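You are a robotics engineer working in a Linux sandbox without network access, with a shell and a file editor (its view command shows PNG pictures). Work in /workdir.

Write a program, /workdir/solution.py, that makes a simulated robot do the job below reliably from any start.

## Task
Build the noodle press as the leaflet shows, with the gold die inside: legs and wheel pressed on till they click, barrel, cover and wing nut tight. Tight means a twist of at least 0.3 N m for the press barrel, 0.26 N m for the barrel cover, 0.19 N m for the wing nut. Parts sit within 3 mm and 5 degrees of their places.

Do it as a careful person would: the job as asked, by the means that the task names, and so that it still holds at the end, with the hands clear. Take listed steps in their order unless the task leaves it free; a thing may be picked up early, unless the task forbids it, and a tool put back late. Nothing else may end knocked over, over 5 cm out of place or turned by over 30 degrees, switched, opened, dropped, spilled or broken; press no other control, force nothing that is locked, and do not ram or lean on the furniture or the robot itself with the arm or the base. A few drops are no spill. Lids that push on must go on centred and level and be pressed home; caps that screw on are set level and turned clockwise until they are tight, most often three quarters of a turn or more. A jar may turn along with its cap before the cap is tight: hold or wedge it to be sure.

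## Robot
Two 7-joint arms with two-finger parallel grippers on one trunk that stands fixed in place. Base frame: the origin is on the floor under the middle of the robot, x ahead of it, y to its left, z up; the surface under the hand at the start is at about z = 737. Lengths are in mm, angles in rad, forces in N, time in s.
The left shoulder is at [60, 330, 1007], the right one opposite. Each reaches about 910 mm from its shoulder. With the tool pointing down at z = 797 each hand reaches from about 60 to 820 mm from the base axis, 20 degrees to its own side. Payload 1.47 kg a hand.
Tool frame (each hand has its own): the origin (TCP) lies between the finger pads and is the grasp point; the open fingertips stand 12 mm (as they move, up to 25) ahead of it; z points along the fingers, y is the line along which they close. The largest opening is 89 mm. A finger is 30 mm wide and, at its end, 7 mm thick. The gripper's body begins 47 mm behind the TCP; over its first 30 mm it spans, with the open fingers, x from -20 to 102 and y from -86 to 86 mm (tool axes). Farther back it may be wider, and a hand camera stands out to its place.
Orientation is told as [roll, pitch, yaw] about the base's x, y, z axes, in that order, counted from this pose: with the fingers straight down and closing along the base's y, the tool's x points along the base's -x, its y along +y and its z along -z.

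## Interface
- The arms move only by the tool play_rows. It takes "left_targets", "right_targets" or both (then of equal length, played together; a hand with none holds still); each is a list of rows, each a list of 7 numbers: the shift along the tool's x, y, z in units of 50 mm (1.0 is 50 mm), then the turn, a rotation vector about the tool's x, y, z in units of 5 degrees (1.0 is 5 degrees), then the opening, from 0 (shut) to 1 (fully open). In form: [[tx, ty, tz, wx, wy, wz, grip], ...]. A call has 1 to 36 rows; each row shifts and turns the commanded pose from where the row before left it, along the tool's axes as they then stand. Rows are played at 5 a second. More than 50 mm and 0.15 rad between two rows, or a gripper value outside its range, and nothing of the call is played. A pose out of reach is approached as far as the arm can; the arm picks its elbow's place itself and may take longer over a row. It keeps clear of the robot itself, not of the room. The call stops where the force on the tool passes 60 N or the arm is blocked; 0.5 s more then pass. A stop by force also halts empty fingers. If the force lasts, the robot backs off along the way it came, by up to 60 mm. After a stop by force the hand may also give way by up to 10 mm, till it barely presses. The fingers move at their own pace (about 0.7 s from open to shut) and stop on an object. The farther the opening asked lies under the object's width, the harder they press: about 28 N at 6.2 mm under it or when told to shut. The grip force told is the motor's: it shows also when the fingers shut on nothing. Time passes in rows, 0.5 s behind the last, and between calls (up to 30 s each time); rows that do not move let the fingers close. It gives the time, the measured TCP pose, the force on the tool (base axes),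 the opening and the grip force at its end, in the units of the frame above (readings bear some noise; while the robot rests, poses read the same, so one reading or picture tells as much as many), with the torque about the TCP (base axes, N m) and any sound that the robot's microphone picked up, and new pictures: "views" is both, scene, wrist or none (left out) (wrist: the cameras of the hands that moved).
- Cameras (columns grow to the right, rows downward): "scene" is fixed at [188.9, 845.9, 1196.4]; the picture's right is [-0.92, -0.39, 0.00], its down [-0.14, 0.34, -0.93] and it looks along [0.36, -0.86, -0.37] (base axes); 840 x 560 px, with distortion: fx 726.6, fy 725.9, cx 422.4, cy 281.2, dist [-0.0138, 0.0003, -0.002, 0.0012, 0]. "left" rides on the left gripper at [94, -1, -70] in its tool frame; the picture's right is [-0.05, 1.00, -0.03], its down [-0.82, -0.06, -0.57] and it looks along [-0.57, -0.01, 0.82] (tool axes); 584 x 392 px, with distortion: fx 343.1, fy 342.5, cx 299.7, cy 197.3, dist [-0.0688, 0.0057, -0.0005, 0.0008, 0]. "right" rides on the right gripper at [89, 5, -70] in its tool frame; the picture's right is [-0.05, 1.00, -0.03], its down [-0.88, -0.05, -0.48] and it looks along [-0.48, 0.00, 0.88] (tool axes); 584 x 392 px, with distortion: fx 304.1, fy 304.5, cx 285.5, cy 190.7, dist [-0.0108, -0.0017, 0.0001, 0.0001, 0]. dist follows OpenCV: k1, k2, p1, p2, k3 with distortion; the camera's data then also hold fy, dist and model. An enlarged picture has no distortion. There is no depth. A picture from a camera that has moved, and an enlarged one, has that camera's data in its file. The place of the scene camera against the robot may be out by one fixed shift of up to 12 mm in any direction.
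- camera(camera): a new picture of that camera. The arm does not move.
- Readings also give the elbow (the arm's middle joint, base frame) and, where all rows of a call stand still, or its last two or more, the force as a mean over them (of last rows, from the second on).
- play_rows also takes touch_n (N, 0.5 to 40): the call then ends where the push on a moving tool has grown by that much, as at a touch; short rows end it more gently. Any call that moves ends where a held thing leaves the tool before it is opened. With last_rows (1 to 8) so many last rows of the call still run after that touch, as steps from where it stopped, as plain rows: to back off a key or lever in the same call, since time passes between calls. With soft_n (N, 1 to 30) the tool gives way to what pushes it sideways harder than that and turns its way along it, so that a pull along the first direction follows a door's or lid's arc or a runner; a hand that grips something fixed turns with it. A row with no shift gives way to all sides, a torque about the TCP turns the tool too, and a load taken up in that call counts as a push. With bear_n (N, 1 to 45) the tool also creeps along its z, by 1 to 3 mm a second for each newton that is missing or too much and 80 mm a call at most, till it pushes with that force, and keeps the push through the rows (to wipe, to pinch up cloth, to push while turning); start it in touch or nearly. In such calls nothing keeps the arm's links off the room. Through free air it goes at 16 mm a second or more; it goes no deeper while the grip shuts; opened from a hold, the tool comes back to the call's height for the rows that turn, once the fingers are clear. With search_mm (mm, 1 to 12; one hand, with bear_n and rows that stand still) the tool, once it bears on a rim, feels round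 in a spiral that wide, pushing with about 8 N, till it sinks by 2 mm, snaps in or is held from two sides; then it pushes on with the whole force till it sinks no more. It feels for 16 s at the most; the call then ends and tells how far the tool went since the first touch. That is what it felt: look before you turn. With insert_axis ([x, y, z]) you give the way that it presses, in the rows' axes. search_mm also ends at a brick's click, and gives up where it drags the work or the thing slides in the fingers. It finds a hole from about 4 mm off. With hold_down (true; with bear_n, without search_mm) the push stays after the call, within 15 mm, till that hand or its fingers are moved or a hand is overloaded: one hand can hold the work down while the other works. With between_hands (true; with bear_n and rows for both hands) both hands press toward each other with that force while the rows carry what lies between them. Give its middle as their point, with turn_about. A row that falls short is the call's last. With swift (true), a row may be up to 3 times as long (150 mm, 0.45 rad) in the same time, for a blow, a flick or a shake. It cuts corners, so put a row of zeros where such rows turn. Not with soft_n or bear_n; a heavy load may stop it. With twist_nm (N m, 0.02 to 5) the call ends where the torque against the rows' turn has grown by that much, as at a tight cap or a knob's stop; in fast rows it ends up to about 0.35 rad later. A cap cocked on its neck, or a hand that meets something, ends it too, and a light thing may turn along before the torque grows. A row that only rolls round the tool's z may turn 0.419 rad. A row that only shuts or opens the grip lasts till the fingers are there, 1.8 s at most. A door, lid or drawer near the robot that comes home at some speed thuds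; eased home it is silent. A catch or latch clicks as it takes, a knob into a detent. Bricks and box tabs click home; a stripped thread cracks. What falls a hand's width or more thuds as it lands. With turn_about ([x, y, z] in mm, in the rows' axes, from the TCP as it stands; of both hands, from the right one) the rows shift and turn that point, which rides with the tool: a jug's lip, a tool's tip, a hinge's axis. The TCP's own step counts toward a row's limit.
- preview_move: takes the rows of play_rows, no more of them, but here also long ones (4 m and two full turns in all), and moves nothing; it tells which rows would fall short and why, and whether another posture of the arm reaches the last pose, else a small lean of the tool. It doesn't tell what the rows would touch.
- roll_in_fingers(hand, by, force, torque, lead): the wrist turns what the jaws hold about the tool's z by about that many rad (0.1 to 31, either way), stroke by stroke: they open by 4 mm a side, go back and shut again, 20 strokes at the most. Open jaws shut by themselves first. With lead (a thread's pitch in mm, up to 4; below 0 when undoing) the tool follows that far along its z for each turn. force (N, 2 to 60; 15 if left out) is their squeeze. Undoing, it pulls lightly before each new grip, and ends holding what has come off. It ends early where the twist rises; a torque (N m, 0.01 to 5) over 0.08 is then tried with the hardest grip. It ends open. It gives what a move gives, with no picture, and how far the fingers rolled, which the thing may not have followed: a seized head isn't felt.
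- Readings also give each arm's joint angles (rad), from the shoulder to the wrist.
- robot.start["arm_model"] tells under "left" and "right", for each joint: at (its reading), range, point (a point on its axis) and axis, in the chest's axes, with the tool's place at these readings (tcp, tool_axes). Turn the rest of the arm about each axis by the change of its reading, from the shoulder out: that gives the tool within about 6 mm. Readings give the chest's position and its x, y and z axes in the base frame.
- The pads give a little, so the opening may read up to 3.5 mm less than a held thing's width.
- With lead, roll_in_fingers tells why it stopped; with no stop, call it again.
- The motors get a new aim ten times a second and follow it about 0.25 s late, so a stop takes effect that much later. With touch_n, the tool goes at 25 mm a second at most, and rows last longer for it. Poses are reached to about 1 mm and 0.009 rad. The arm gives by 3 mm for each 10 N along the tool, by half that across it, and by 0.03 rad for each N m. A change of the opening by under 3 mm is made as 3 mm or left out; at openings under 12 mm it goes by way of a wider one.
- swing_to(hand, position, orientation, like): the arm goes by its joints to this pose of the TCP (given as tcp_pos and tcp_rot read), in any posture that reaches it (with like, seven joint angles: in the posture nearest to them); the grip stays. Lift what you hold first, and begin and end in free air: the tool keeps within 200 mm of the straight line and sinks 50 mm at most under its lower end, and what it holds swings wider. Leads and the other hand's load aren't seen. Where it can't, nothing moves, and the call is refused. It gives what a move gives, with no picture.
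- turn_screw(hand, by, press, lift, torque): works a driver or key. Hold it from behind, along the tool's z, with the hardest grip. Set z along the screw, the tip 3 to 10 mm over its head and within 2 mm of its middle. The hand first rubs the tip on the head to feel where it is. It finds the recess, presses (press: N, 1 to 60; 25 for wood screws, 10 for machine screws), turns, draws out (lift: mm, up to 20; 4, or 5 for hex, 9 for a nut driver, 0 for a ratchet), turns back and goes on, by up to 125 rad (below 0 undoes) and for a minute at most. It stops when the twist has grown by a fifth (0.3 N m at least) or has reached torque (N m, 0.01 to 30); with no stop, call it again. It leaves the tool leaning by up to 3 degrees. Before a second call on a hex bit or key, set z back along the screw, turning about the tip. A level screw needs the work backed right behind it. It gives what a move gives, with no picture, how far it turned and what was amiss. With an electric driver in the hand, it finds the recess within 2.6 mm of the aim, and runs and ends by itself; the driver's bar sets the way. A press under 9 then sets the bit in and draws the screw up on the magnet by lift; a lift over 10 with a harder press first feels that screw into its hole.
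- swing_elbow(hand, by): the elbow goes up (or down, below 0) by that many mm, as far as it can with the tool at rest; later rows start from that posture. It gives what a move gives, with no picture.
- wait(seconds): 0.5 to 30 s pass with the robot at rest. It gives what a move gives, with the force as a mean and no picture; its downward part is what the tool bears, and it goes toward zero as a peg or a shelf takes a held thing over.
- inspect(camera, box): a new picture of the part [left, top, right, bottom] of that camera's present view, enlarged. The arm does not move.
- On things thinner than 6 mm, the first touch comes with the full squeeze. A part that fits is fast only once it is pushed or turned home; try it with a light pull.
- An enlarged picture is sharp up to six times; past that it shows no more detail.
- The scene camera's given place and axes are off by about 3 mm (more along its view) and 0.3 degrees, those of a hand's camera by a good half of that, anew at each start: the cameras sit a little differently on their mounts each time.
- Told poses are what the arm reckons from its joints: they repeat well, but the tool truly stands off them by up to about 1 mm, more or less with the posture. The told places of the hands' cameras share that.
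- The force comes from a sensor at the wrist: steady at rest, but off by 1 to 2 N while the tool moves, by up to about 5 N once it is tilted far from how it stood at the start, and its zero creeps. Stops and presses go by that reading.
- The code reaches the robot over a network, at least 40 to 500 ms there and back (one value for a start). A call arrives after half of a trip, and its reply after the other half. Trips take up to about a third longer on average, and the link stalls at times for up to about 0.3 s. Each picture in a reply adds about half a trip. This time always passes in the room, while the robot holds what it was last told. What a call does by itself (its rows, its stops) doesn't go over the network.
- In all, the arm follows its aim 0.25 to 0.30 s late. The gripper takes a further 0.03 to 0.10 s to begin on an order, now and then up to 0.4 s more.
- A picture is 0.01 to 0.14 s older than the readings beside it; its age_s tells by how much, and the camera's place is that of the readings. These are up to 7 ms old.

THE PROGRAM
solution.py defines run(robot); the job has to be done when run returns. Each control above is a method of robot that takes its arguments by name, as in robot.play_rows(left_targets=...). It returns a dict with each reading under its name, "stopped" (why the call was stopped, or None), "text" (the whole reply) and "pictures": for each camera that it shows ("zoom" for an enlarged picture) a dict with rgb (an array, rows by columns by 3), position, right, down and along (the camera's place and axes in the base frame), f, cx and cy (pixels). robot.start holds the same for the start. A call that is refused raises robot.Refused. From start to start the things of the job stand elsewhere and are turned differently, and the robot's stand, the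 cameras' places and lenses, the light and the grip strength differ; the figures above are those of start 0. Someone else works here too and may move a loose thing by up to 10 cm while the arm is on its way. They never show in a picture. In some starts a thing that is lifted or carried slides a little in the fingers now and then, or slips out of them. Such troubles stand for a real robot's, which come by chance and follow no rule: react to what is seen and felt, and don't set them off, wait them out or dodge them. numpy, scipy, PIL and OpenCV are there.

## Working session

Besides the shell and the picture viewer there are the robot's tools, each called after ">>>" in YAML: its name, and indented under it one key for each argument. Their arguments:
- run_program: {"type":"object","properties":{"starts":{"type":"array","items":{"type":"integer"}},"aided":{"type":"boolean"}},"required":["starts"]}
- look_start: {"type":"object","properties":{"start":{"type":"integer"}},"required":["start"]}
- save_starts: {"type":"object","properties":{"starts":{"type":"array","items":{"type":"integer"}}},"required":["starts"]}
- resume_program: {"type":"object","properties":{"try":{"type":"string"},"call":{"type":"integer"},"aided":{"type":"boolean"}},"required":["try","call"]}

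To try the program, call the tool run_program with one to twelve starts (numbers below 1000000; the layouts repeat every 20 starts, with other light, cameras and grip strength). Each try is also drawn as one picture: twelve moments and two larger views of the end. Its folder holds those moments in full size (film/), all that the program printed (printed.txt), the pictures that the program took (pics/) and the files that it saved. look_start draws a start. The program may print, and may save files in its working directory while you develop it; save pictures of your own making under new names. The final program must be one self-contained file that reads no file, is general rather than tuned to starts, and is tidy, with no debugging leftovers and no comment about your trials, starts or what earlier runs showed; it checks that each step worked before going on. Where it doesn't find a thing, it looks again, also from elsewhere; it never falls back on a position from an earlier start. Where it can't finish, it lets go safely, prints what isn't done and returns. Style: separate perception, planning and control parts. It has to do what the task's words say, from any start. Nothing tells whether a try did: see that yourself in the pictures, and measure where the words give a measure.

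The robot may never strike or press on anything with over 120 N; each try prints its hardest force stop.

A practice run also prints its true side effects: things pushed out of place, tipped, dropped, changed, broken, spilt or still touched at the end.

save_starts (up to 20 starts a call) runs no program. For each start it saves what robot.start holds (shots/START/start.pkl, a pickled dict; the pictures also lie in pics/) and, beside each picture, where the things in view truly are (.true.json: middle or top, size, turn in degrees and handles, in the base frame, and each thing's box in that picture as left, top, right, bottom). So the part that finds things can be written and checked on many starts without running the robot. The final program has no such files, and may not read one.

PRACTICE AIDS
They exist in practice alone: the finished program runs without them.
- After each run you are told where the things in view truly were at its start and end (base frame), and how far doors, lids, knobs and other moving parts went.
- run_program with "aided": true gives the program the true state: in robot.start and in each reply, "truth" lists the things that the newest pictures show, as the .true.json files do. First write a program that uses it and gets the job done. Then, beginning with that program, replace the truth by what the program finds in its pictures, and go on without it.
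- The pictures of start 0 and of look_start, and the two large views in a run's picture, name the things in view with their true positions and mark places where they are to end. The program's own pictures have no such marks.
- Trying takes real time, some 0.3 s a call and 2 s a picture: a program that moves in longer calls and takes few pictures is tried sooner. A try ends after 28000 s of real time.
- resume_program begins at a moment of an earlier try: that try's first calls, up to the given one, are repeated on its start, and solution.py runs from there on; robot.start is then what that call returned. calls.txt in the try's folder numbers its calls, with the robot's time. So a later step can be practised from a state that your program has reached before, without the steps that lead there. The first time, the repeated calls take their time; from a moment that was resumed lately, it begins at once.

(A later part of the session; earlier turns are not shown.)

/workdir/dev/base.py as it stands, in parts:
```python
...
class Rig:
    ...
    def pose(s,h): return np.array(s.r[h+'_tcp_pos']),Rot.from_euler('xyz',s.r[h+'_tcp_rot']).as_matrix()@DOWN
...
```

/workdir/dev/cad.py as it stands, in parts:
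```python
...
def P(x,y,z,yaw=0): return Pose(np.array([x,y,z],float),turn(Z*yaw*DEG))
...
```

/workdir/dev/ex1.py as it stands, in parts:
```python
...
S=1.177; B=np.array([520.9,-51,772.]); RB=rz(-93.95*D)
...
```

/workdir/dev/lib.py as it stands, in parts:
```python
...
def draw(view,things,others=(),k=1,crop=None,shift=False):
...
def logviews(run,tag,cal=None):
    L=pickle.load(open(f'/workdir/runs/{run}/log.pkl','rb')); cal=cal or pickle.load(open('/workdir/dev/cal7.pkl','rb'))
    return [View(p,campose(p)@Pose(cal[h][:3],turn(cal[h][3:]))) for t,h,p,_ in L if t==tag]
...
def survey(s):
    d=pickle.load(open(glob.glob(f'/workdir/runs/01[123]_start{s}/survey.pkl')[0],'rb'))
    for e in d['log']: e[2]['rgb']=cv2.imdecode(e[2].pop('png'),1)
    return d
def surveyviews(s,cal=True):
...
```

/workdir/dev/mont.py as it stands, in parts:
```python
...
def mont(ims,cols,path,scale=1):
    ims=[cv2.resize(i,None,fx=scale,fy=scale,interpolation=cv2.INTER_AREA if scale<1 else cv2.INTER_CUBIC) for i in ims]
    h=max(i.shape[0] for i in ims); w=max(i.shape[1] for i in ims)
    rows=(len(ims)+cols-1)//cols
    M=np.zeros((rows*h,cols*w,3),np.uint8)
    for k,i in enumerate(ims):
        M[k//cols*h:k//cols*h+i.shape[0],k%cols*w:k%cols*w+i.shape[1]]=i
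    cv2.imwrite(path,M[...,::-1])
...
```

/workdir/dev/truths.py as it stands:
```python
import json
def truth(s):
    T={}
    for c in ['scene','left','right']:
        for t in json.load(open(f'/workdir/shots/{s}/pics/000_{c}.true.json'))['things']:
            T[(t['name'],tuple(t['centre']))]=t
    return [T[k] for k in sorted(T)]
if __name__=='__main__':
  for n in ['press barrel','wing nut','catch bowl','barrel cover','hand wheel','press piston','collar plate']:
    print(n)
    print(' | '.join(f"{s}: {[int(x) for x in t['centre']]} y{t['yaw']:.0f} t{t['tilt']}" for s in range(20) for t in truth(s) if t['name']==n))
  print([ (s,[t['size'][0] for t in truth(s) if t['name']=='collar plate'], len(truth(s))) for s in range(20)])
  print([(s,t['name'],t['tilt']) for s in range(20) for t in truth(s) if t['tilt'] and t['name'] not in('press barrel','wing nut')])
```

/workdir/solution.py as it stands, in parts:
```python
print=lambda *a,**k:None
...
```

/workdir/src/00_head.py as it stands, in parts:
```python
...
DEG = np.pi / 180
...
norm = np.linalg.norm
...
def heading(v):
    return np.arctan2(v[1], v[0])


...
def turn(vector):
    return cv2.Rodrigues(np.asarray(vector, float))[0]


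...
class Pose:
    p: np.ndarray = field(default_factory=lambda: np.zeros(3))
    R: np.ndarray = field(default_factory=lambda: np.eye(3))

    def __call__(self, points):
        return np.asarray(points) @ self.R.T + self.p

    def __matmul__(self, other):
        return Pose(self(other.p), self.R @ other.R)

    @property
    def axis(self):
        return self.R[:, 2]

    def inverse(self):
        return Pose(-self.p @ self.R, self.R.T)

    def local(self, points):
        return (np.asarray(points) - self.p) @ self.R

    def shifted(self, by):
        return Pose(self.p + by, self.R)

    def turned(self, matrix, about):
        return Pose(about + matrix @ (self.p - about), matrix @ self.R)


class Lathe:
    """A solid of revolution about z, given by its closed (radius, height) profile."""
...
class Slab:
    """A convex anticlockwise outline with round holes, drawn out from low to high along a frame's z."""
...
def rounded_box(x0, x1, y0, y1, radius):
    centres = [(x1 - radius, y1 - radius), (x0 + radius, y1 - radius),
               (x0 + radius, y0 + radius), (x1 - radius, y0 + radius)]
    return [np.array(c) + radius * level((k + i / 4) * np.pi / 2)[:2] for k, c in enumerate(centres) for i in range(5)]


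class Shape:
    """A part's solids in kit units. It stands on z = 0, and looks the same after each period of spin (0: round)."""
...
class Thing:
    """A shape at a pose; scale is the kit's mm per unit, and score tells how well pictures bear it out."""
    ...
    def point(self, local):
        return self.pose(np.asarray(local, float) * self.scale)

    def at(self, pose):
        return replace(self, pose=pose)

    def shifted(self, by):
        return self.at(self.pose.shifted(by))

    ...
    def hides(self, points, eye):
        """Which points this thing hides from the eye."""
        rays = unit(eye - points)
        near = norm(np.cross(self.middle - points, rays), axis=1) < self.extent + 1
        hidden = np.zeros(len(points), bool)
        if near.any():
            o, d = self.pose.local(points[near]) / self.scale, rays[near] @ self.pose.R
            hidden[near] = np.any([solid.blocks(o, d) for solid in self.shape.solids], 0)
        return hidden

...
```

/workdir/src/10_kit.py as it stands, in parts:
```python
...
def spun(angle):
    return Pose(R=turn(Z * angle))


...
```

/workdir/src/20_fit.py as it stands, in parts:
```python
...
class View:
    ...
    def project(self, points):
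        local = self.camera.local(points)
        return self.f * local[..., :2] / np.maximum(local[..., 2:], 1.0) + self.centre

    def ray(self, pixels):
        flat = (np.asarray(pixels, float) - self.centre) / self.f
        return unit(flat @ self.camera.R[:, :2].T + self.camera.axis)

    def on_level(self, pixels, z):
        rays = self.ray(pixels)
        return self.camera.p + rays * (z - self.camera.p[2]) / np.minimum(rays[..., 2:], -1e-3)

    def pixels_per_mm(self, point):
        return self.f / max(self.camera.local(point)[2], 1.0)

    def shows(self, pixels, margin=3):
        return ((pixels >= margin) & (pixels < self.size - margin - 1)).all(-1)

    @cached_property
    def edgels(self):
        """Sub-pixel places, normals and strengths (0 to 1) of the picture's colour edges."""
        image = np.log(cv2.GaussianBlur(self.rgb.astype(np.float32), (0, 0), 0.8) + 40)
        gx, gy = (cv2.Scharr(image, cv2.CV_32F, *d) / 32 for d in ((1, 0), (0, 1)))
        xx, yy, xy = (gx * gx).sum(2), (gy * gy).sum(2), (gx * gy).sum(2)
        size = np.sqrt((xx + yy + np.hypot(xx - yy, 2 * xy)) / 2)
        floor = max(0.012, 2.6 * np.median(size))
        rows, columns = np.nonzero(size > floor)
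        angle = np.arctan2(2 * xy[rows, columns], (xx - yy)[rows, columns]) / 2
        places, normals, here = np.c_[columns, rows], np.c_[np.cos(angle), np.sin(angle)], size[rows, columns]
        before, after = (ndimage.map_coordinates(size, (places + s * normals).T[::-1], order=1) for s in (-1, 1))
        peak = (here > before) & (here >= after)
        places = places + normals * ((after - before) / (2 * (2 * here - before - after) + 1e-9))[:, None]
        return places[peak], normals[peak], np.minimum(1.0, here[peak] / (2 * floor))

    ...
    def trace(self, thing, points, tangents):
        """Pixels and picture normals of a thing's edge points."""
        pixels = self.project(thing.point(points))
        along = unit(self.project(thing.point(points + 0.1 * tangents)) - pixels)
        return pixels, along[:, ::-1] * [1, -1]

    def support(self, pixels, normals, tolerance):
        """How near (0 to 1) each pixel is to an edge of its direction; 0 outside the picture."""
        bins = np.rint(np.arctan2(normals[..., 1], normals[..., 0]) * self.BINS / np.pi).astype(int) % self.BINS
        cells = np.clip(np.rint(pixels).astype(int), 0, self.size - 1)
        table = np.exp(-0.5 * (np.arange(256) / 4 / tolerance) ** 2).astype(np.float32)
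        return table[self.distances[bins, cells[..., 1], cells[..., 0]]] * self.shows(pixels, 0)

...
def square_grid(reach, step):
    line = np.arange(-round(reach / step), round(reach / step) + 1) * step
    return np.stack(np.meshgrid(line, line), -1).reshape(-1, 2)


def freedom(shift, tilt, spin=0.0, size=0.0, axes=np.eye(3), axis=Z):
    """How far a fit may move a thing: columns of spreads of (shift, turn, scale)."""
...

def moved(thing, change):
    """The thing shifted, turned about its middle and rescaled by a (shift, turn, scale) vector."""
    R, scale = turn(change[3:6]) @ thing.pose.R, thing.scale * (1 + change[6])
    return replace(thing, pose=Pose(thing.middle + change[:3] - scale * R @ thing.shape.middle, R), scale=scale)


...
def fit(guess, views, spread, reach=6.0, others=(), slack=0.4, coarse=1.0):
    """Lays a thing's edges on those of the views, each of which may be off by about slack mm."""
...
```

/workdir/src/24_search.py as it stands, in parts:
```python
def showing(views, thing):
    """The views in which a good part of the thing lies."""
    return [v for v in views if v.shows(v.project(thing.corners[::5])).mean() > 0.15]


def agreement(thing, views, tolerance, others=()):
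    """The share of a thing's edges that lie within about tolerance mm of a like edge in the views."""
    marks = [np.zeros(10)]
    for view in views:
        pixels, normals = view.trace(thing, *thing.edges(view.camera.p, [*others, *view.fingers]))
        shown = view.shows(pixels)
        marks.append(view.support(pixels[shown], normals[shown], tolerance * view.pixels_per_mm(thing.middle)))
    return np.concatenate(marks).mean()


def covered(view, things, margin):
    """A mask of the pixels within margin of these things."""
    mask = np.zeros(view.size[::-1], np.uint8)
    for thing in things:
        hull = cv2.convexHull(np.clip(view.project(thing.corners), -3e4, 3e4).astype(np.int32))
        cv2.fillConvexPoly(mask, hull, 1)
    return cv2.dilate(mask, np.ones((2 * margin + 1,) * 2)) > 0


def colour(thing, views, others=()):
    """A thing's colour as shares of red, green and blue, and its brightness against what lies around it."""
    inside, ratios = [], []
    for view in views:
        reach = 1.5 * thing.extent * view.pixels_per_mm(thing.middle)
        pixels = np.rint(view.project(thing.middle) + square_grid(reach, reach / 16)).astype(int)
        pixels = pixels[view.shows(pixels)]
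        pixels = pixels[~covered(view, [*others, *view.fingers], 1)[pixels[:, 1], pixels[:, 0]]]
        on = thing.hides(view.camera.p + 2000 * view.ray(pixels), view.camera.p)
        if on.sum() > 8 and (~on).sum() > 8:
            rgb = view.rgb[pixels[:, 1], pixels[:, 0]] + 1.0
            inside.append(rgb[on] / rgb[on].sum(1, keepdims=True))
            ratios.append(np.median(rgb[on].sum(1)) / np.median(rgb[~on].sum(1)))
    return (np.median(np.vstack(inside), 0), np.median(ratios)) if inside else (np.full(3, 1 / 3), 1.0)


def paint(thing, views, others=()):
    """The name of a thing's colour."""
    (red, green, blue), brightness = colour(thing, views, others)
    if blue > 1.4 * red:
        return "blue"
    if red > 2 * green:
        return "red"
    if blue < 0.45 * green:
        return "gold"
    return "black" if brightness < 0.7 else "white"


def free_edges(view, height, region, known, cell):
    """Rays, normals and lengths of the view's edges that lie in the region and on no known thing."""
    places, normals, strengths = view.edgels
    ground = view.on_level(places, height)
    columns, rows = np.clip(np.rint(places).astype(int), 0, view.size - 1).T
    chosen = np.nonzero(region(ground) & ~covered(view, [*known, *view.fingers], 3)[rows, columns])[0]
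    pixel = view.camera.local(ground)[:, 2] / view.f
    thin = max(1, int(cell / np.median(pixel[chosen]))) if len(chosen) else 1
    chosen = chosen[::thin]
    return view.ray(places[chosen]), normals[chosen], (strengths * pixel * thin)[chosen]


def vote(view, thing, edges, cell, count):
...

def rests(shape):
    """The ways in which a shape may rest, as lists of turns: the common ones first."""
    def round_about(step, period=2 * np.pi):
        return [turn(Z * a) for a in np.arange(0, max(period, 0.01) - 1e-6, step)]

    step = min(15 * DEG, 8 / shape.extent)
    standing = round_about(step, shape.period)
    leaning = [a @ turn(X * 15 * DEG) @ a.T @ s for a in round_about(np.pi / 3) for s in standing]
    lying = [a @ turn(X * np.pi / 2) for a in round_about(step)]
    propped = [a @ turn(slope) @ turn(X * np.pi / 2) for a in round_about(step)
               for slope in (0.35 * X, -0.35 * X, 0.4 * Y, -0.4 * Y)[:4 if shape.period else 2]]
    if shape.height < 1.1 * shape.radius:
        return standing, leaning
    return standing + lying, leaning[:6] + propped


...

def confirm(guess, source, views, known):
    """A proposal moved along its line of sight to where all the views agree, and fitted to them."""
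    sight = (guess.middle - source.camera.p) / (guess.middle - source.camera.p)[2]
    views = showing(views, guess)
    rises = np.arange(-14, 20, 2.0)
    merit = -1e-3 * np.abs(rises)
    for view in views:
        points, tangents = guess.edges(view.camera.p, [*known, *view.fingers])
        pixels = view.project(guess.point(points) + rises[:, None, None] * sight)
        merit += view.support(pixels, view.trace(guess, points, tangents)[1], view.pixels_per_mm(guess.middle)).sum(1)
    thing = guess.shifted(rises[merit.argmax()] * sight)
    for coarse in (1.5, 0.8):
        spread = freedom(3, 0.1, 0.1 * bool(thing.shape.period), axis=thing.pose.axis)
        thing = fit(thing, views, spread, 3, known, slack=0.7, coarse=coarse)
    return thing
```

View /workdir/pics/m.png

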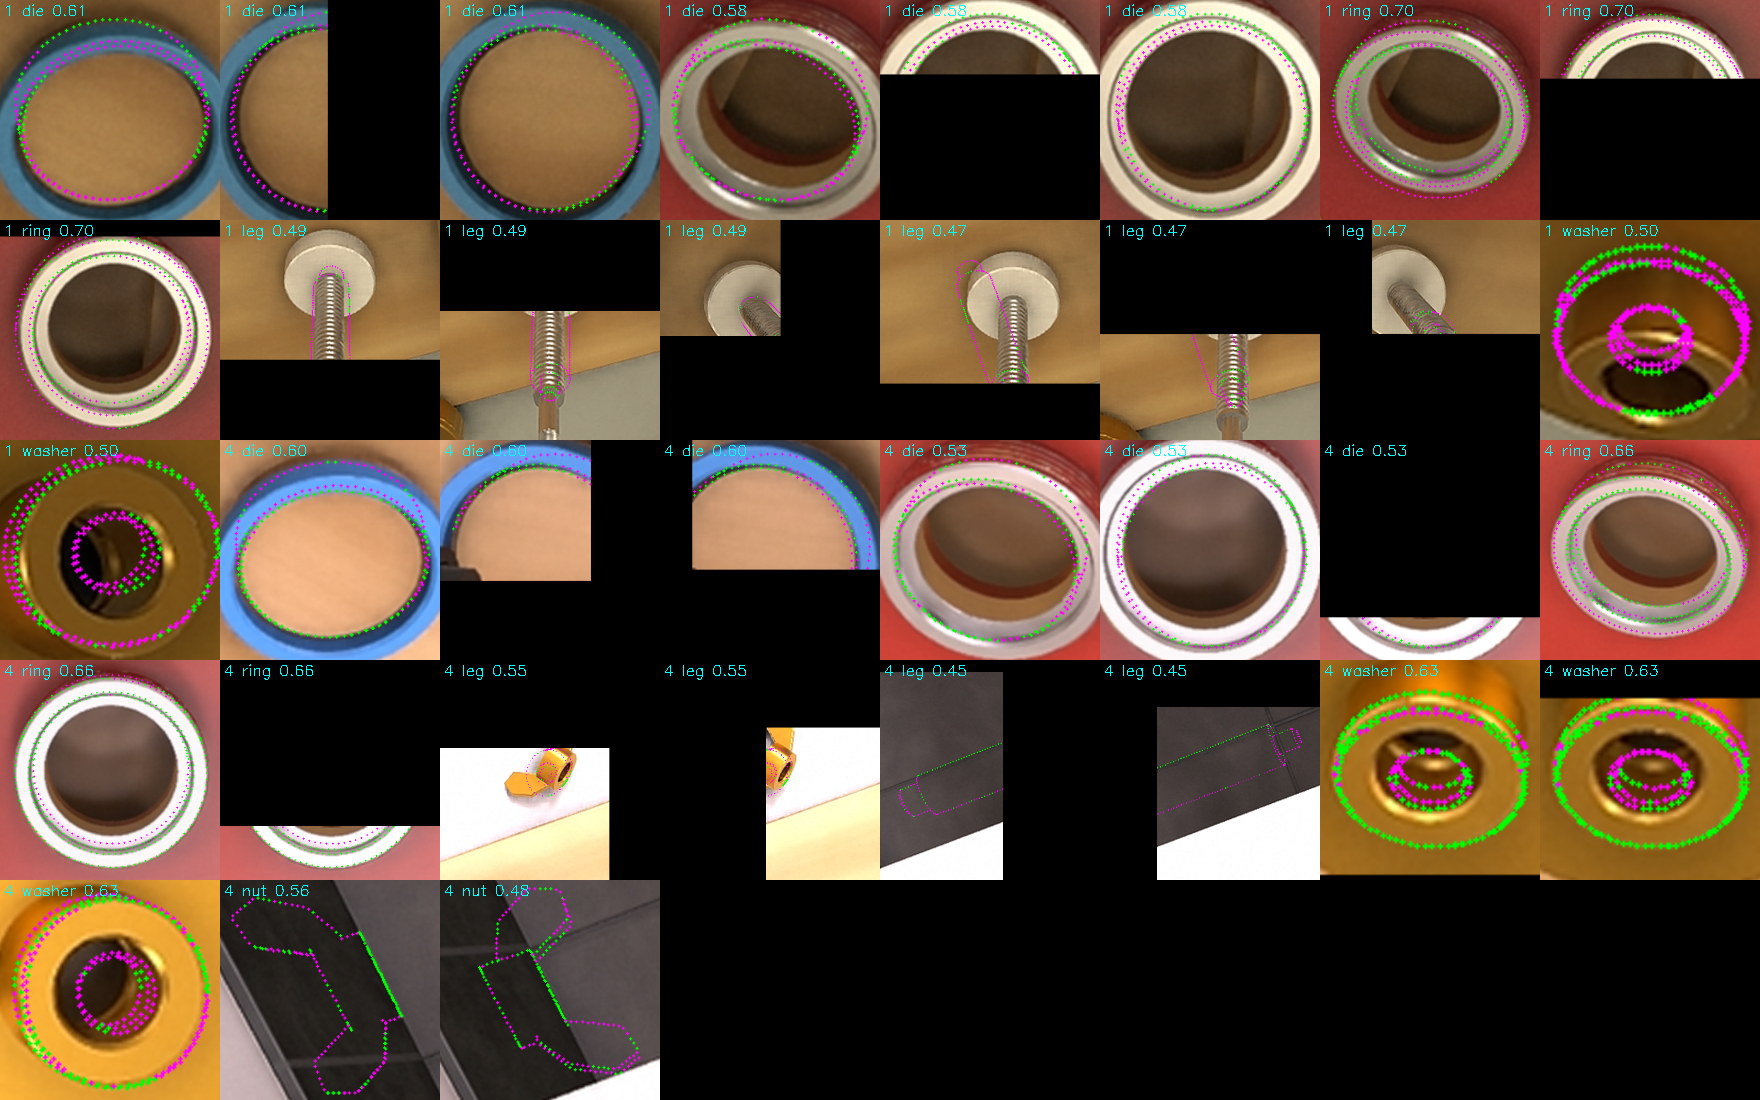

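```bash
cd /workdir && python - <<'E'
s=open('src/24_search.py').read()
a=s.index('def colour('); b=s.index('def rests(')
s=s[:a]+'''def colour(thing, views, others=()):
    """Logarithms of a thing's red to green, its blue to green and its brightness, against what lies around it."""
    contrasts = []
    for view in showing(views, thing):
        reach = 1.5 * thing.extent * view.pixels_per_mm(thing.middle)
        pixels = np.rint(view.project(thing.middle) + square_grid(reach, reach / 16)).astype(int)
        pixels = pixels[view.shows(pixels)]
        pixels = pixels[~covered(view, [*others, *view.fingers], 1)[pixels[:, 1], pixels[:, 0]]]
        on = thing.hides(view.camera.p + 2000 * view.ray(pixels), view.camera.p)
        if on.sum() > 8 and (~on).sum() > 8:
            tones = np.log(view.rgb[pixels[:, 1], pixels[:, 0]] + 8.0) @ [[1, 0, 1 / 3], [-1, -1, 1 / 3], [0, 1, 1 / 3]]
            contrasts.append(tones[on] - np.median(tones[~on], 0))
    return np.median(np.vstack(contrasts), 0) if contrasts else np.zeros(3)


def free_edges(view, height, region, known, cell):
    """Slopes, directions and lengths of the view's edges that lie in the region and on no known thing."""
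    places, normals, strengths = view.edgels
    ground = view.on_level(places, height)
    columns, rows = np.clip(np.rint(places).astype(int), 0, view.size - 1).T
    drawn = np.zeros(view.size[::-1], np.uint8)
    drawn[rows, columns] = strengths > 0.7
    _, chains, stats, _ = cv2.connectedComponentsWithStats(drawn)
    long = (stats[chains[rows, columns], cv2.CC_STAT_AREA] >= 8) & (strengths > 0.7)
    chosen = np.nonzero(long & region(ground, 30) & ~covered(view, [*known, *view.fingers], 4)[rows, columns])[0]
    if len(chosen) < 40:
        return None
    pixel = view.camera.local(ground)[:, 2] / view.f
    thin = max(1, int(1.3 * cell / np.median(pixel[chosen])))
    angles = heading(normals.T) % np.pi
    chosen = chosen[::thin][np.argsort(angles[chosen[::thin]])]
    rays = view.ray(places[chosen])
    return (np.tile((rays[:, :2] / rays[:, 2:]).T, 3), np.concatenate([angles[chosen] + k * np.pi for k in (-1, 0, 1)]),
            np.tile((pixel * thin)[chosen], 3))


def vote(view, thing, edges, cell, count):
    """The thing at its likeliest level shifts: each edge in the view votes with each like edge of the thing."""
    slopes, angles, lengths = edges
    eye = view.camera.p
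    centred = thing.shifted(eye + np.r_[slopes.mean(1), 1] * (thing.middle - eye)[2] - thing.middle)
    points, tangents = centred.edges(eye, most=110)
    own_angles = heading(view.trace(centred, points, tangents)[1].T) % np.pi
    first, last = np.searchsorted(angles, [own_angles - 0.2, own_angles + 0.2])
    own = np.repeat(np.arange(len(points)), last - first)
    if len(own) == 0:
        return []
    seen = np.arange(len(own)) + (last - np.cumsum(last - first))[own]
    offsets = (thing.point(points) - eye).T / cell
    cells = [np.rint(slopes[k][seen] * offsets[2][own] - offsets[k][own]).astype(int) for k in (0, 1)]
    corner = np.array([c.min() - 5 for c in cells])
    size = np.array([c.max() + 6 for c in cells]) - corner
    tally = np.bincount((cells[0] - corner[0]) * size[1] + cells[1] - corner[1], lengths[seen], size.prod())
    tally = tally.reshape(size).astype(np.float32) / (len(points) * cell)
    tally = cv2.GaussianBlur(tally, (0, 0), 0.8) - 0.7 * cv2.blur(tally, (9, 9))
    found = []
    for _ in range(count):
        _, top, _, peak = cv2.minMaxLoc(tally)
        found.append(replace(thing.shifted([*(cell * (corner + peak[::-1])), 0]), score=top))
        cv2.circle(tally, peak, int(thing.shape.radius / cell), 0, -1)
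    return found


'''+s[b:]
a=s.index('def rests('); b=s.index('def confirm(')
s=s[:a]+'''def rests(shape, tier):
    """Turns in which a shape may rest: standing (tier 0), lying or leaning (1), and propped on an edge (2)."""
    def round_about(step, period=2 * np.pi):
        return [turn(Z * a) for a in np.arange(0, max(period, 0.01) - 1e-6, step)]

    step, rolls = min(15 * DEG, 10 / shape.extent), shape.height > 1.1 * shape.radius
    standing = round_about(step, 0 if shape is WHEEL else shape.period)
    if tier == 0:
        return standing
    if not rolls:
        return [a @ turn(X * tier * 13 * DEG) @ a.T @ s for a in round_about(np.pi / 3 / tier) for s in standing]
    slopes = [0 * X] if tier == 1 else [0.35 * X, -0.35 * X, 0.4 * Y, -0.4 * Y][:4 if shape.period else 2]
    return [a @ turn(slope) @ turn(X * np.pi / 2) for a in round_about(step) for slope in slopes]


def apart(a, b):
    """Whether two things are far enough from each other to be two."""
    return norm((a.middle - b.middle)[:2]) > 0.6 * (a.shape.radius + b.shape.radius) * a.scale


def proposals(models, views, region, known, count):
    """The likeliest places of any of the models, each with the view that suggests it."""
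    cell = np.clip(models[0].extent / 25, 1.2, 4.0)
    found = []
    for view in views:
        edges = free_edges(view, models[0].middle[2], region, known, cell)
        if edges:
            found += [(thing, view) for model in models for thing in vote(view, model, edges, cell, count)]
    found = sorted((f for f in found if region(f[0].middle, 0)), key=lambda f: -f[0].score)[:20 * count]
    chosen = []
    for thing, view in sorted(found, key=lambda f: -f[0].score * agreement(f[0], f[1], 0.7 * cell) ** 2):
        if sum(not apart(thing, other) for other, _ in chosen) < 2:
            chosen.append((thing, view))
    return chosen[:2 * count]


'''+s[b:]
a=s.index('def agreement('); b=s.index('def covered(')
s=s[:a]+'''def agreement(thing, view, tolerance):
    """The share of a thing's edges that lie within about tolerance mm of a like edge in the view."""
    pixels, normals = view.trace(thing, *thing.edges(view.camera.p, most=150))
    return view.support(pixels, normals, tolerance * view.pixels_per_mm(thing.middle)).mean()


'''+s[b:]
s=s.replace('''    for coarse in (1.5, 0.8):
        spread = freedom(3, 0.1, 0.1 * bool(thing.shape.period), axis=thing.pose.axis)
        thing = fit(thing, views, spread, 3, known, slack=0.7, coarse=coarse)
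    return thing''','''    if thing.shape is WHEEL:
        thing = best_spin(thing, source)
    for coarse in (1.5, 0.8):
        thing = fit(thing, views, loose(thing, 3, 0.1), 3, known, slack=0.8, coarse=coarse)
        if thing.score < 0.3:
            break
    return thing''')
s=s.replace('def confirm(','''def best_spin(thing, view):
    spins = [thing.at(thing.pose @ spun(a)) for a in np.arange(0, thing.shape.period, 4 * DEG)]
    return max(spins, key=lambda spin: agreement(spin, view, 1.0))


def confirm(''')
open('src/24_search.py','w').write(s)
s=open('src/20_fit.py').read()
s=s.replace('def moved(','''def loose(thing, shift, tilt):
    """The freedom of a thing that may be off in every way."""
    return freedom(shift, tilt, max(tilt, 0.03) * bool(thing.shape.period), axis=thing.pose.axis)


def moved(''')
open('src/20_fit.py','w').write(s)
s=open('src/00_head.py').read()
s=s.replace('''        near = norm(np.cross(self.middle - points, rays), axis=1) < self.extent + 1
''','''        toward = self.middle - points
        near = (toward * toward).sum(1) - (toward * rays).sum(1) ** 2 < (self.extent + 1) ** 2
''').replace('''    @property
    def middle(self):''','''    @cached_property
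    def middle(self):''').replace('''    @property
    def corners(self):''','''    @cached_property
    def corners(self):''')
open('src/00_head.py','w').write(s)
E
cat > dev/det.py <<'E'
from lib import *
Bs=pickle.load(open('dev/bases.pkl','rb'))
N=dict(plate='collar plate',wheel='hand wheel',barrel='press barrel',bowl='catch bowl',cover='barrel cover',piston='press piston',die='noodle die',ring='sealing ring',leg='press leg',washer='washer',nut='wing nut',peg='-')
for s in map(int,sys.argv[1:]):
    V,T=surveyviews(s); sc=np.mean([t['size'][0]/100 for t in T if t['name']=='collar plate']+[t['size'][2]/108.3 for t in T if t['name']=='press piston'])
    floor=[t for t in T if t['name']=='press piston'][0]['foot_top_z'][0]
    base=Thing(BASE,Pose(np.r_[Bs[s][0][:2],floor+11*sc],Bs[s][1]),sc); W=V['A']+V['B']
    region=lambda P,m:(np.abs(base.pose.local(P)[...,:2]-(0,-25))<(470+m,220+m)).all(-1)
    known=[base]; t0=time.time(); rec=[]
    for tier in range(3):
      for S,n in((PLATE,1),(WHEEL,1),(BARREL,1),(BOWL,1),(COVER,1),(PISTON,1),(RING,1),(DIE,3),(LEG,4),(WASHER,1),(NUT,1)):
        n-=sum(k.shape is S for k in known)
        if not n: continue
        M=[Thing(S,Pose(R=R),base.scale) for R in rests(S,tier)]; M=[m.shifted(Z*(floor-m.corners[:,2].min())) for m in M]
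        F=sorted([confirm(g,v,W,known) for g,v in proposals(M,W,region,known,n+2)],key=lambda f:-f.score); got=[]
        for f in F:
            if all(apart(f,g) for g in got): got.append(f)
        tr=[t for t in T if N[S.name] in t['name']]
        for f in got:
            t=min(tr,key=lambda t:norm(t['centre']-f.middle)); e=f.middle-t['centre']; ok=norm(e)<6 and abs(f.tilt/DEG-t['tilt'])<15
            rec.append((s,S.name,tier,ok,f.score,colour(f,W,known),e,f.tilt/DEG,t['tilt'],t['name'],len({tuple(v.camera.p.round(-1)) for v in showing(W,f)}),f.corners[:,2].min()-floor,(f.pose.p,f.pose.R,sc)))
            if ok and f.score>.45: known.append(f)
    print(s,len(known)-1,round(time.time()-t0),end=' | ',flush=True); pickle.dump(rec,open(f'/tmp/det{s}.pkl','wb'))
E
cat > dev/a.py <<'E'
from lib import *
R=sum([pickle.load(open(f,'rb')) for f in glob.glob('/tmp/det*.pkl')],[])
for n in dict.fromkeys(r[1] for r in R):
    g=[r for r in R if r[1]==n and r[3]]; b=sorted([r for r in R if r[1]==n and not r[3]],key=lambda r:-r[4])
    print(n,len(g),'low',[(r[0],r[2],round(r[4],2)) for r in sorted(g,key=lambda r:r[4])[:5]],'err',np.mean([r[6] for r in g],0),np.std([r[6] for r in g],0))
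    for nm in {r[9] for r in g}: c=np.array([r[5] for r in g if r[9]==nm]); print('    ',nm,c.min(0),c.max(0))
    print('    false',*['(%d t%d %.2f %s v%d z%.0f e%.0f)'%(r[0],r[2],r[4],r[5].round(1),r[10],r[11],norm(r[6])) for r in b[:4]])
E
export OMP_NUM_THREADS=1 OPENBLAS_NUM_THREADS=1; (python dev/det.py 0 1 2 3 4 5 6 7 8 9 & python dev/det.py 10 11 12 13 14 15 16 17 18 19; wait); echo; python dev/a.py
```

```text
10 16 15 | 0 15 19 | 1 16 16 | 11 14 25 | 2 16 15 | 12 14 30 | 3 14 25 | 13 14 25 | 4 15 21 | 5 16 14 | 14 15 19 | 15 16 15 | 6 14 26 | 16 15 20 | 7 16 16 | 8 16 16 | 17 14 25 | 9 16 14 | 18 15 17 | 19 14 21 | 
plate 20 low [(17, 1, 0.45), (19, 0, 0.55), (12, 0, 0.57), (14, 0, 0.58), (16, 0, 0.58)] err [ 0.08  0.72 -3.7 ] [0.89 0.8  0.9 ]
     collar plate [ 0.37  0.12 -0.57] [ 0.59  0.45 -0.31]
    false (17 t0 0.59 [ 0.5  0.3 -0.4] v2 z4 e7) (1 t0 0.29 [ 0. -0. -0.] v2 z-8 e156) (6 t0 0.28 [ 0.  -0.  -0.1] v2 z-6 e152) (0 t0 0.27 [ 0.  -0.  -0.2] v2 z-7 e160)
wheel 20 low [(0, 0, 0.75), (10, 0, 0.75), (7, 0, 0.76), (19, 0, 0.77), (8, 0, 0.79)] err [ 0.17 -0.28 -1.65] [0.62 0.76 0.85]
     hand wheel [-0.2   0.08 -0.96] [-0.04  0.44 -0.69]
    false (16 t0 0.39 [-0.2  0.3 -0.2] v2 z6 e714) (2 t0 0.35 [ 0.   0.  -0.3] v2 z18 e700) (5 t0 0.35 [-0.  -0.  -0.5] v2 z-4 e721) (9 t0 0.33 [-0.   0.   0.1] v2 z20 e667)
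barrel 16 low [(18, 1, 0.4), (14, 1, 0.41), (4, 1, 0.46), (12, 1, 0.57), (19, 1, 0.6)] err [ 0.05 -0.2  -0.85] [0.73 0.99 1.3 ]
     press barrel [-0.22  0.01 -0.39] [0.02 0.29 0.02]
    false (14 t2 0.39 [-0.1  0.2 -0.2] v3 z-11 e8) (16 t1 0.38 [-0.  0. -0.] v1 z6 e544) (14 t1 0.37 [-0.  0.  0.] v2 z-2 e469) (14 t1 0.37 [-0.   0.   0.1] v1 z-5 e513)
bowl 22 low [(6, 1, 0.38), (11, 0, 0.4), (12, 0, 0.61), (17, 0, 0.64), (14, 0, 0.65)] err [-0.24 -0.08 -0.29] [1.19 1.09 1.19]
     catch bowl [-0.25 -0.01 -0.37] [0.02 0.35 0.13]
    false (1 t0 0.46 [0. 0. 0.] v2 z-17 e726) (1 t0 0.45 [ 0.   0.  -0.4] v2 z-13 e6) (8 t0 0.42 [ 0.  -0.  -0.1] v2 z-2 e6) (6 t0 0.34 [ 0.   0.  -0.2] v2 z-14 e12)
cover 20 low [(1, 0, 0.57), (14, 0, 0.64), (10, 0, 0.68), (7, 0, 0.68), (8, 0, 0.7)] err [ 1.01 -0.71 -2.28] [0.74 0.78 1.61]
     barrel cover [ 0.03 -1.08 -1.03] [ 0.3  -0.51 -0.21]
    false (9 t0 0.47 [-0.   0.1 -0.1] v2 z-8 e696) (17 t0 0.45 [-0.6 -0.1 -0.1] v2 z5 e534) (1 t0 0.44 [-0.   0.  -0.1] v2 z-12 e710) (5 t0 0.44 [-0.   0.1 -0.1] v2 z-6 e692)
piston 20 low [(7, 0, 0.63), (10, 0, 0.66), (11, 0, 0.67), (19, 0, 0.68), (17, 0, 0.68)] err [0.22 0.2  0.5 ] [0.65 0.99 0.92]
     press piston [-0.18 -0.04 -0.13] [0.04 0.38 0.29]
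    false (18 t0 0.32 [-0.1  0.3 -0.8] v2 z2 e187) (1 t0 0.32 [ 0.1 -0.6 -0.3] v2 z6 e193) (12 t0 0.32 [ 0.1 -0.8 -0.6] v3 z2 e252) (4 t0 0.32 [ 0.2 -0.6 -0.4] v2 z-1 e175)
ring 20 low [(19, 0, 0.68), (12, 0, 0.69), (14, 0, 0.71), (17, 0, 0.73), (5, 0, 0.73)] err [-0.31  0.19 -1.2 ] [0.59 0.8  1.15]
     sealing ring [-0.8   0.52 -0.2 ] [-0.58  0.83 -0.01]
    false (17 t0 0.64 [-0.6 -0.1  0.5] v2 z21 e143) (6 t0 0.50 [ 0.   0.  -0.1] v2 z-11 e530) (6 t0 0.45 [ 0.  -0.  -0.2] v2 z-10 e612) (6 t0 0.42 [ 0.  -0.  -0.2] v2 z-2 e457)
die 60 low [(1, 0, 0.6), (6, 0, 0.63), (2, 0, 0.64), (4, 0, 0.64), (7, 0, 0.64)] err [0.45 0.41 1.  ] [0.81 0.87 1.41]
     gold noodle die [ 0.02 -0.84 -0.37] [ 0.11 -0.27 -0.14]
     black noodle die [-0.24  0.24 -0.74] [-0.15  0.45 -0.55]
     white noodle die [-0.3   0.21  0.19] [-0.15  0.39  0.66]
    false (17 t0 0.53 [-0.6 -0.2 -0.1] v2 z18 e386) (6 t0 0.50 [-0.  -0.  -0.5] v3 z-12 e188) (16 t0 0.49 [ 0.  -0.  -0.2] v2 z-10 e256) (1 t0 0.40 [ 0.  -0.   0.2] v2 z-16 e540)
leg 76 low [(12, 0, 0.55), (1, 0, 0.59), (1, 0, 0.59), (12, 0, 0.62), (13, 0, 0.63)] err [ 0.17  0.07 -0.24] [0.76 0.63 1.41]
     press leg [-0.16 -0.1  -0.35] [0.05 0.29 0.07]
    false (6 t0 0.64 [ 0.  -0.1 -0.2] v2 z-5 e10) (3 t0 0.61 [-0.  -0.1 -0.2] v3 z-5 e6) (16 t0 0.55 [-0.   0.  -0.2] v3 z-9 e12) (5 t0 0.51 [ 0.  -0.  -0.9] v2 z11 e426)
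washer 19 low [(10, 0, 0.69), (12, 0, 0.69), (1, 0, 0.7), (8, 0, 0.7), (2, 0, 0.7)] err [ 0.17 -0.38 -2.01] [0.66 0.75 1.41]
     washer [-0.23  0.24  0.1 ] [-0.15  0.42  0.43]
    false (19 t0 0.65 [-0.1  0.3  0.3] v3 z2 e7) (2 t0 0.55 [ 0.1 -0.2 -0.3] v2 z12 e493) (19 t2 0.53 [-0.1  0.2  0.1] v3 z-8 e14) (19 t1 0.51 [-0.1  0.2  0.1] v3 z-4 e12)
nut 14 low [(6, 1, 0.44), (8, 1, 0.62), (14, 1, 0.62), (5, 1, 0.64), (17, 1, 0.65)] err [ 0.13 -0.37 -2.82] [1.11 0.88 1.37]
     wing nut [ 0.01 -0.85 -0.79] [ 0.17 -0.37 -0.13]
    false (12 t1 0.79 [ 0.  -0.5  0. ] v2 z-13 e13) (11 t0 0.79 [ 0.2 -0.8 -0.6] v2 z-25 e20) (12 t2 0.79 [ 0.  -0.5  0. ] v2 z-12 e12) (13 t1 0.72 [-0.1 -0.2  0.2] v1 z-11 e12)
```

```bash
cd /workdir && python - <<'E'
s=open('src/20_fit.py').read()
a=s.index('        image = np.log(cv2.GaussianBlur'); b=s.index('    @cached_property\n    def distances')
s=s[:a]+'''        image = cv2.GaussianBlur(self.rgb.astype(np.float32), (0, 0), 0.8)
        gx, gy = (cv2.Scharr(image, cv2.CV_32F, *d) / 32 for d in ((1, 0), (0, 1)))
        xx, yy, xy = (gx * gx).sum(2), (gy * gy).sum(2), (gx * gy).sum(2)
        size = np.sqrt((xx + yy + np.hypot(xx - yy, 2 * xy)) / 2)
        contrast = np.sqrt(((gx * gx + gy * gy) / (image + 40) ** 2).sum(2))
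        floor = max(0.012, 2.5 * np.median(contrast))
        rows, columns = np.nonzero(contrast > floor)
        angle = np.arctan2(2 * xy[rows, columns], (xx - yy)[rows, columns]) / 2
        places, normals, here = np.c_[columns, rows], np.c_[np.cos(angle), np.sin(angle)], size[rows, columns]
        before, after = (ndimage.map_coordinates(size, (places + s * normals).T[::-1], order=1) for s in (-1, 1))
        peak = (here > before) & (here >= after)
        places = places + normals * ((after - before) / (2 * (2 * here - before - after) + 1e-9))[:, None]
        return places[peak], normals[peak], np.minimum(1.0, contrast[rows, columns][peak] / (2 * floor))

'''+s[b:]
open('src/20_fit.py','w').write(s)
E
cat > dev/b.py <<'E'
from lib import *
from scipy.optimize import linprog
rows=[]
for s in range(20):
    for t in survey(s)['truth']:
        for k in range(3): rows.append((s,(t['name'] if 'die' not in t['name'] else 'die',k),t['size'][k],t['tilt']))
rows=[r for r in set(rows) if not r[3] and 'board' not in r[1][0]]
keys=sorted({r[1] for r in rows}); n=20+len(keys); A=[];b=[]
for s,k,v,_ in rows:
    e=np.zeros(n); e[s]=1; e[20+keys.index(k)]=1; A+=[e,-e]; b+=[np.log(v+.52),-np.log(v-.52)]
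E=np.zeros((1,n)); E[0,20+keys.index(('collar plate',0))]=1; out=[]
for i in range(n):
    c=np.eye(n)[i]; r=[linprog(g*c,A,b,E,[np.log(100)],bounds=(None,None)) for g in(1,-1)]
    out.append([np.exp(q.x[i]) for q in r])
out=np.array(out); print(out[:20].mean(1).round(4).tolist(),np.ptp(out[:20],axis=1).max()); pickle.dump(out[:20].mean(1),open('dev/scales.pkl','wb'))
for k,o in zip(keys,out[20:]):
    if k[1]!=1 or k[0] in('wing nut','press base'): print(k,o,end='; ')
ims=[]
for s in (0,4,11,12,13,14,16,17,18,19):
    V,T=surveyviews(s); t=[t for t in T if t['name']=='press barrel'][0]; W=V['press barrel']; F=[]
    for a in np.arange(0,360,10):
        g=Thing(BARREL,Pose(R=turn(Z*a*DEG)@turn(X*t['tilt']*DEG)),out[s].mean()); g=g.shifted(t['centre']-g.middle); F.append((agreement(g,W[0],2)+agreement(g,W[1],2),g))
    F=[fit(g,W,loose(g,2,.1),3,coarse=2) for _,g in sorted(F,key=lambda f:-f[0])[:5]]; f=max(F,key=lambda f:f.score); f=fit(f,W,loose(f,2,.1),3)
    print(s,round(f.score,2),f.middle-t['centre'],round(f.tilt/DEG),t['tilt'],round(heading(f.pose.axis)/DEG)); ims.append(draw(W[int(W[1].camera.local(f.pose.p)[2]<W[0].camera.local(f.pose.p)[2])],[f],k=2,crop=380))
mont(ims,5,'pics/m.png')
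E
python dev/b.py
```

```text
[1.1482, 1.118, 1.1776, 1.168, 1.1711, 1.1702, 1.1126, 1.1718, 1.1126, 1.2, 1.18, 1.1294, 1.18, 1.1487, 1.1222, 1.168, 1.19, 1.1702, 1.12, 1.1606] 0.010399999999999965
('barrel cover', 0) [49.08 49.37]; ('barrel cover', 2) [21.5  21.72]; ('catch bowl', 0) [62.94 63.43]; ('catch bowl', 2) [29.76 30.15]; ('collar plate', 0) [100. 100.]; ('collar plate', 2) [16.92 17.17]; ('die', 0) [38.09 38.51]; ('die', 2) [ 9.85 10.06]; ('hand wheel', 0) [69.75 70.24]; ('hand wheel', 2) [18.28 18.41]; ('press barrel', 0) [54.87 55.18]; ('press barrel', 2) [73.06 73.65]; ('press leg', 0) [13.22 13.43]; ('press leg', 2) [67.1  67.69]; ('press piston', 0) [34.2  34.49]; ('press piston', 2) [108.03 108.55]; ('sealing ring', 0) [47.53 48.  ]; ('sealing ring', 2) [5.81 6.29]; ('washer', 0) [19.89 20.12]; ('washer', 2) [2.22 2.95]; ('wing nut', 0) [31.29 31.85]; ('wing nut', 1) [12.87 13.8 ]; ('wing nut', 2) [17.32 18.24]; 0 0.51 [-0.77  0.42 -1.62] 104 106 152
4 0.75 [ 0.47 -0.9   0.78] 97 97 -1
11 0.72 [-0.06  0.05 -1.19] 97 97 168
12 0.46 [ 0.23 -0.17 -1.12] 97 97 173
13 0.7 [-0.8  -0.09 -1.54] 97 97 69
14 0.69 [ 0.41 -0.82  0.21] 97 97 166
16 0.72 [-0.28 -0.36 -1.02] 97 97 -95
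17 0.74 [ 0.16 -0.14 -1.6 ] 90 90 -3
18 0.71 [-0.44  0.61 -1.46] 97 97 -165
19 0.71 [ 0.14  1.26 -1.87] 97 97 -2
```

View /workdir/pics/m.png

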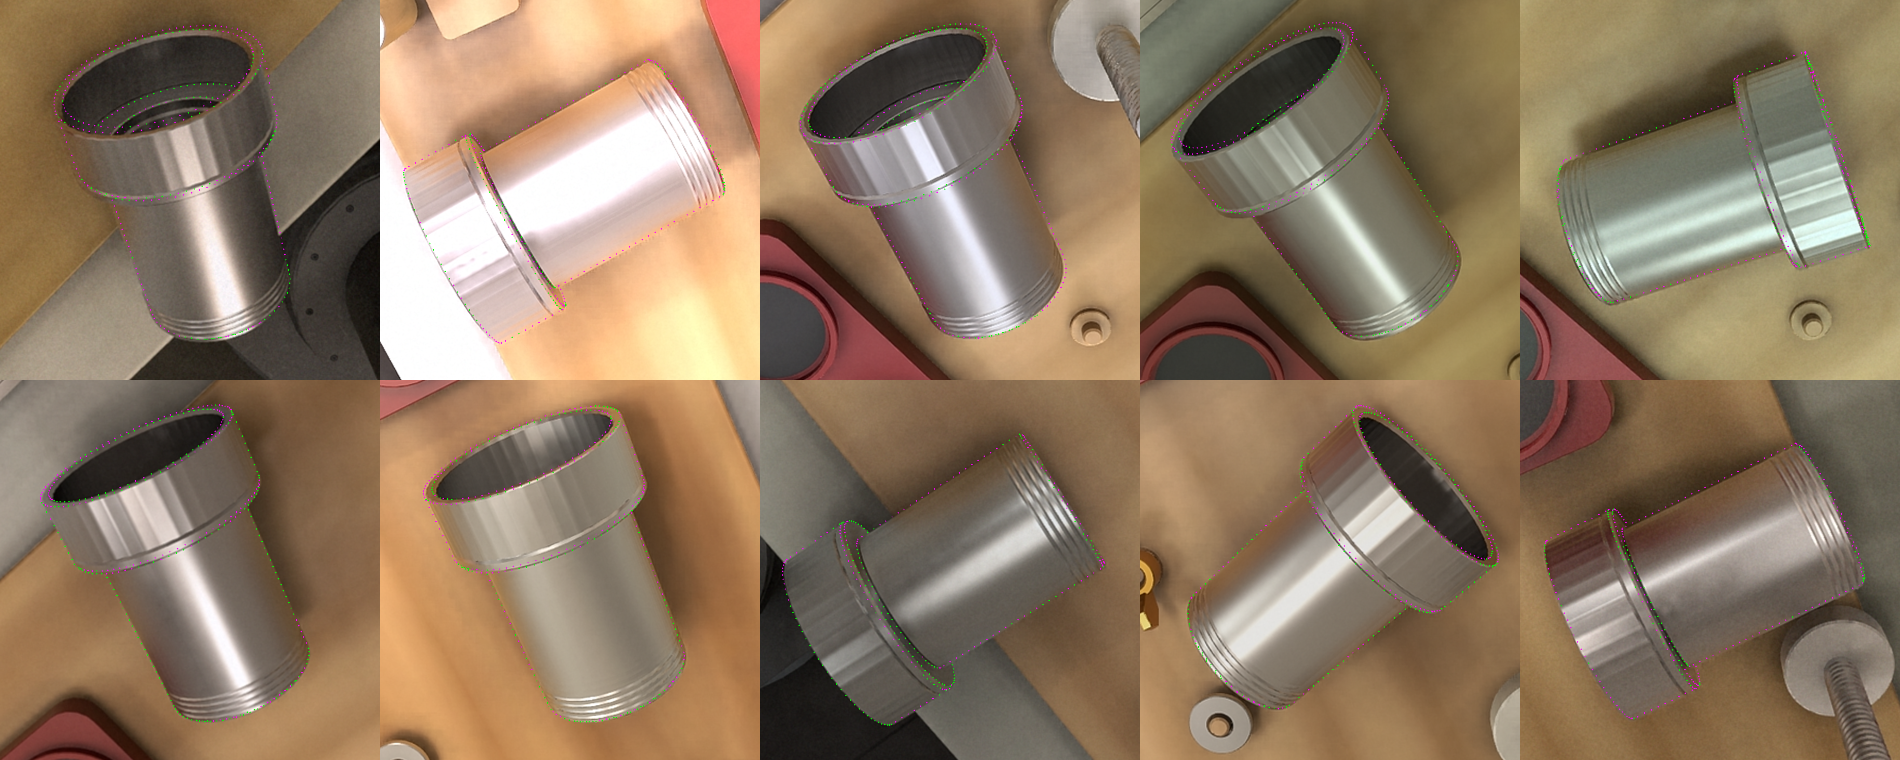

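```bash
cd /workdir && cat > dev/b.py <<'E'
from cad import *
ims=[]
mk=lambda p:Shape("plate", [Slab(rounded_box(-50,50,-50,50,p['c']), p['lo'], p['t']-p['ch'], [(*c, p['hole']) for c in CORNERS]+[(0,0,p['b'])]),Slab(rounded_box(-50+p['ch'],50-p['ch'],-50+p['ch'],50-p['ch'],p['c']-p['ch']), p['t']-p['ch']-1, p['t'], [(*c, p['hole']) for c in CORNERS]+[(0,0,p['b'])]),Lathe([(p['b'],p['t']),(p['r'],p['t']),(p['r'],16.2),(p['r2'],17),(p['r3'],17),(p['r4'],16.2),(p['r4'],p['l']),(p['b'],p['l'])])], 2.5)
V=logviews('007_start2','collar plate'); W=logviews('009_start2','collar plate')
for t in (5,6,7,8):
    S=mk(dict(c=8,lo=0,t=t,ch=.01,hole=3.7,b=16.6,r=24.2,r2=23.7,r3=20.4,r4=19.6,l=13.2))
    f=fit(Thing(S,P(568.3,144,770,-3),1.1776),V,freedom(1,0,.03),3); g=fit(Thing(S,P(521.3,-51.5,831,-4),1.1776),W[2:],freedom(1,0,.03),3); print(t,f.score,f.pose.p,g.score,g.pose.p)
    if t==7: ims=[draw(V[0],[f],k=2,crop=800),draw(W[3],[g],k=2,crop=800)]
mont(ims,2,'pics/m.png')
E
python dev/b.py
```

```text
5 0.7337777710747703 [569.54 143.8  768.04] 0.6789521532910328 [520.87 -50.51 830.04]
6 0.6681175332191966 [569.52 143.72 766.9 ] 0.6106083982193771 [521.18 -50.37 828.8 ]
7 0.646135003065527 [569.53 143.71 765.72] 0.5743366739201354 [521.3  -50.33 827.51]
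8 0.6293127931726238 [569.53 143.73 764.55] 0.5308098395198732 [520.61 -51.02 826.52]
```

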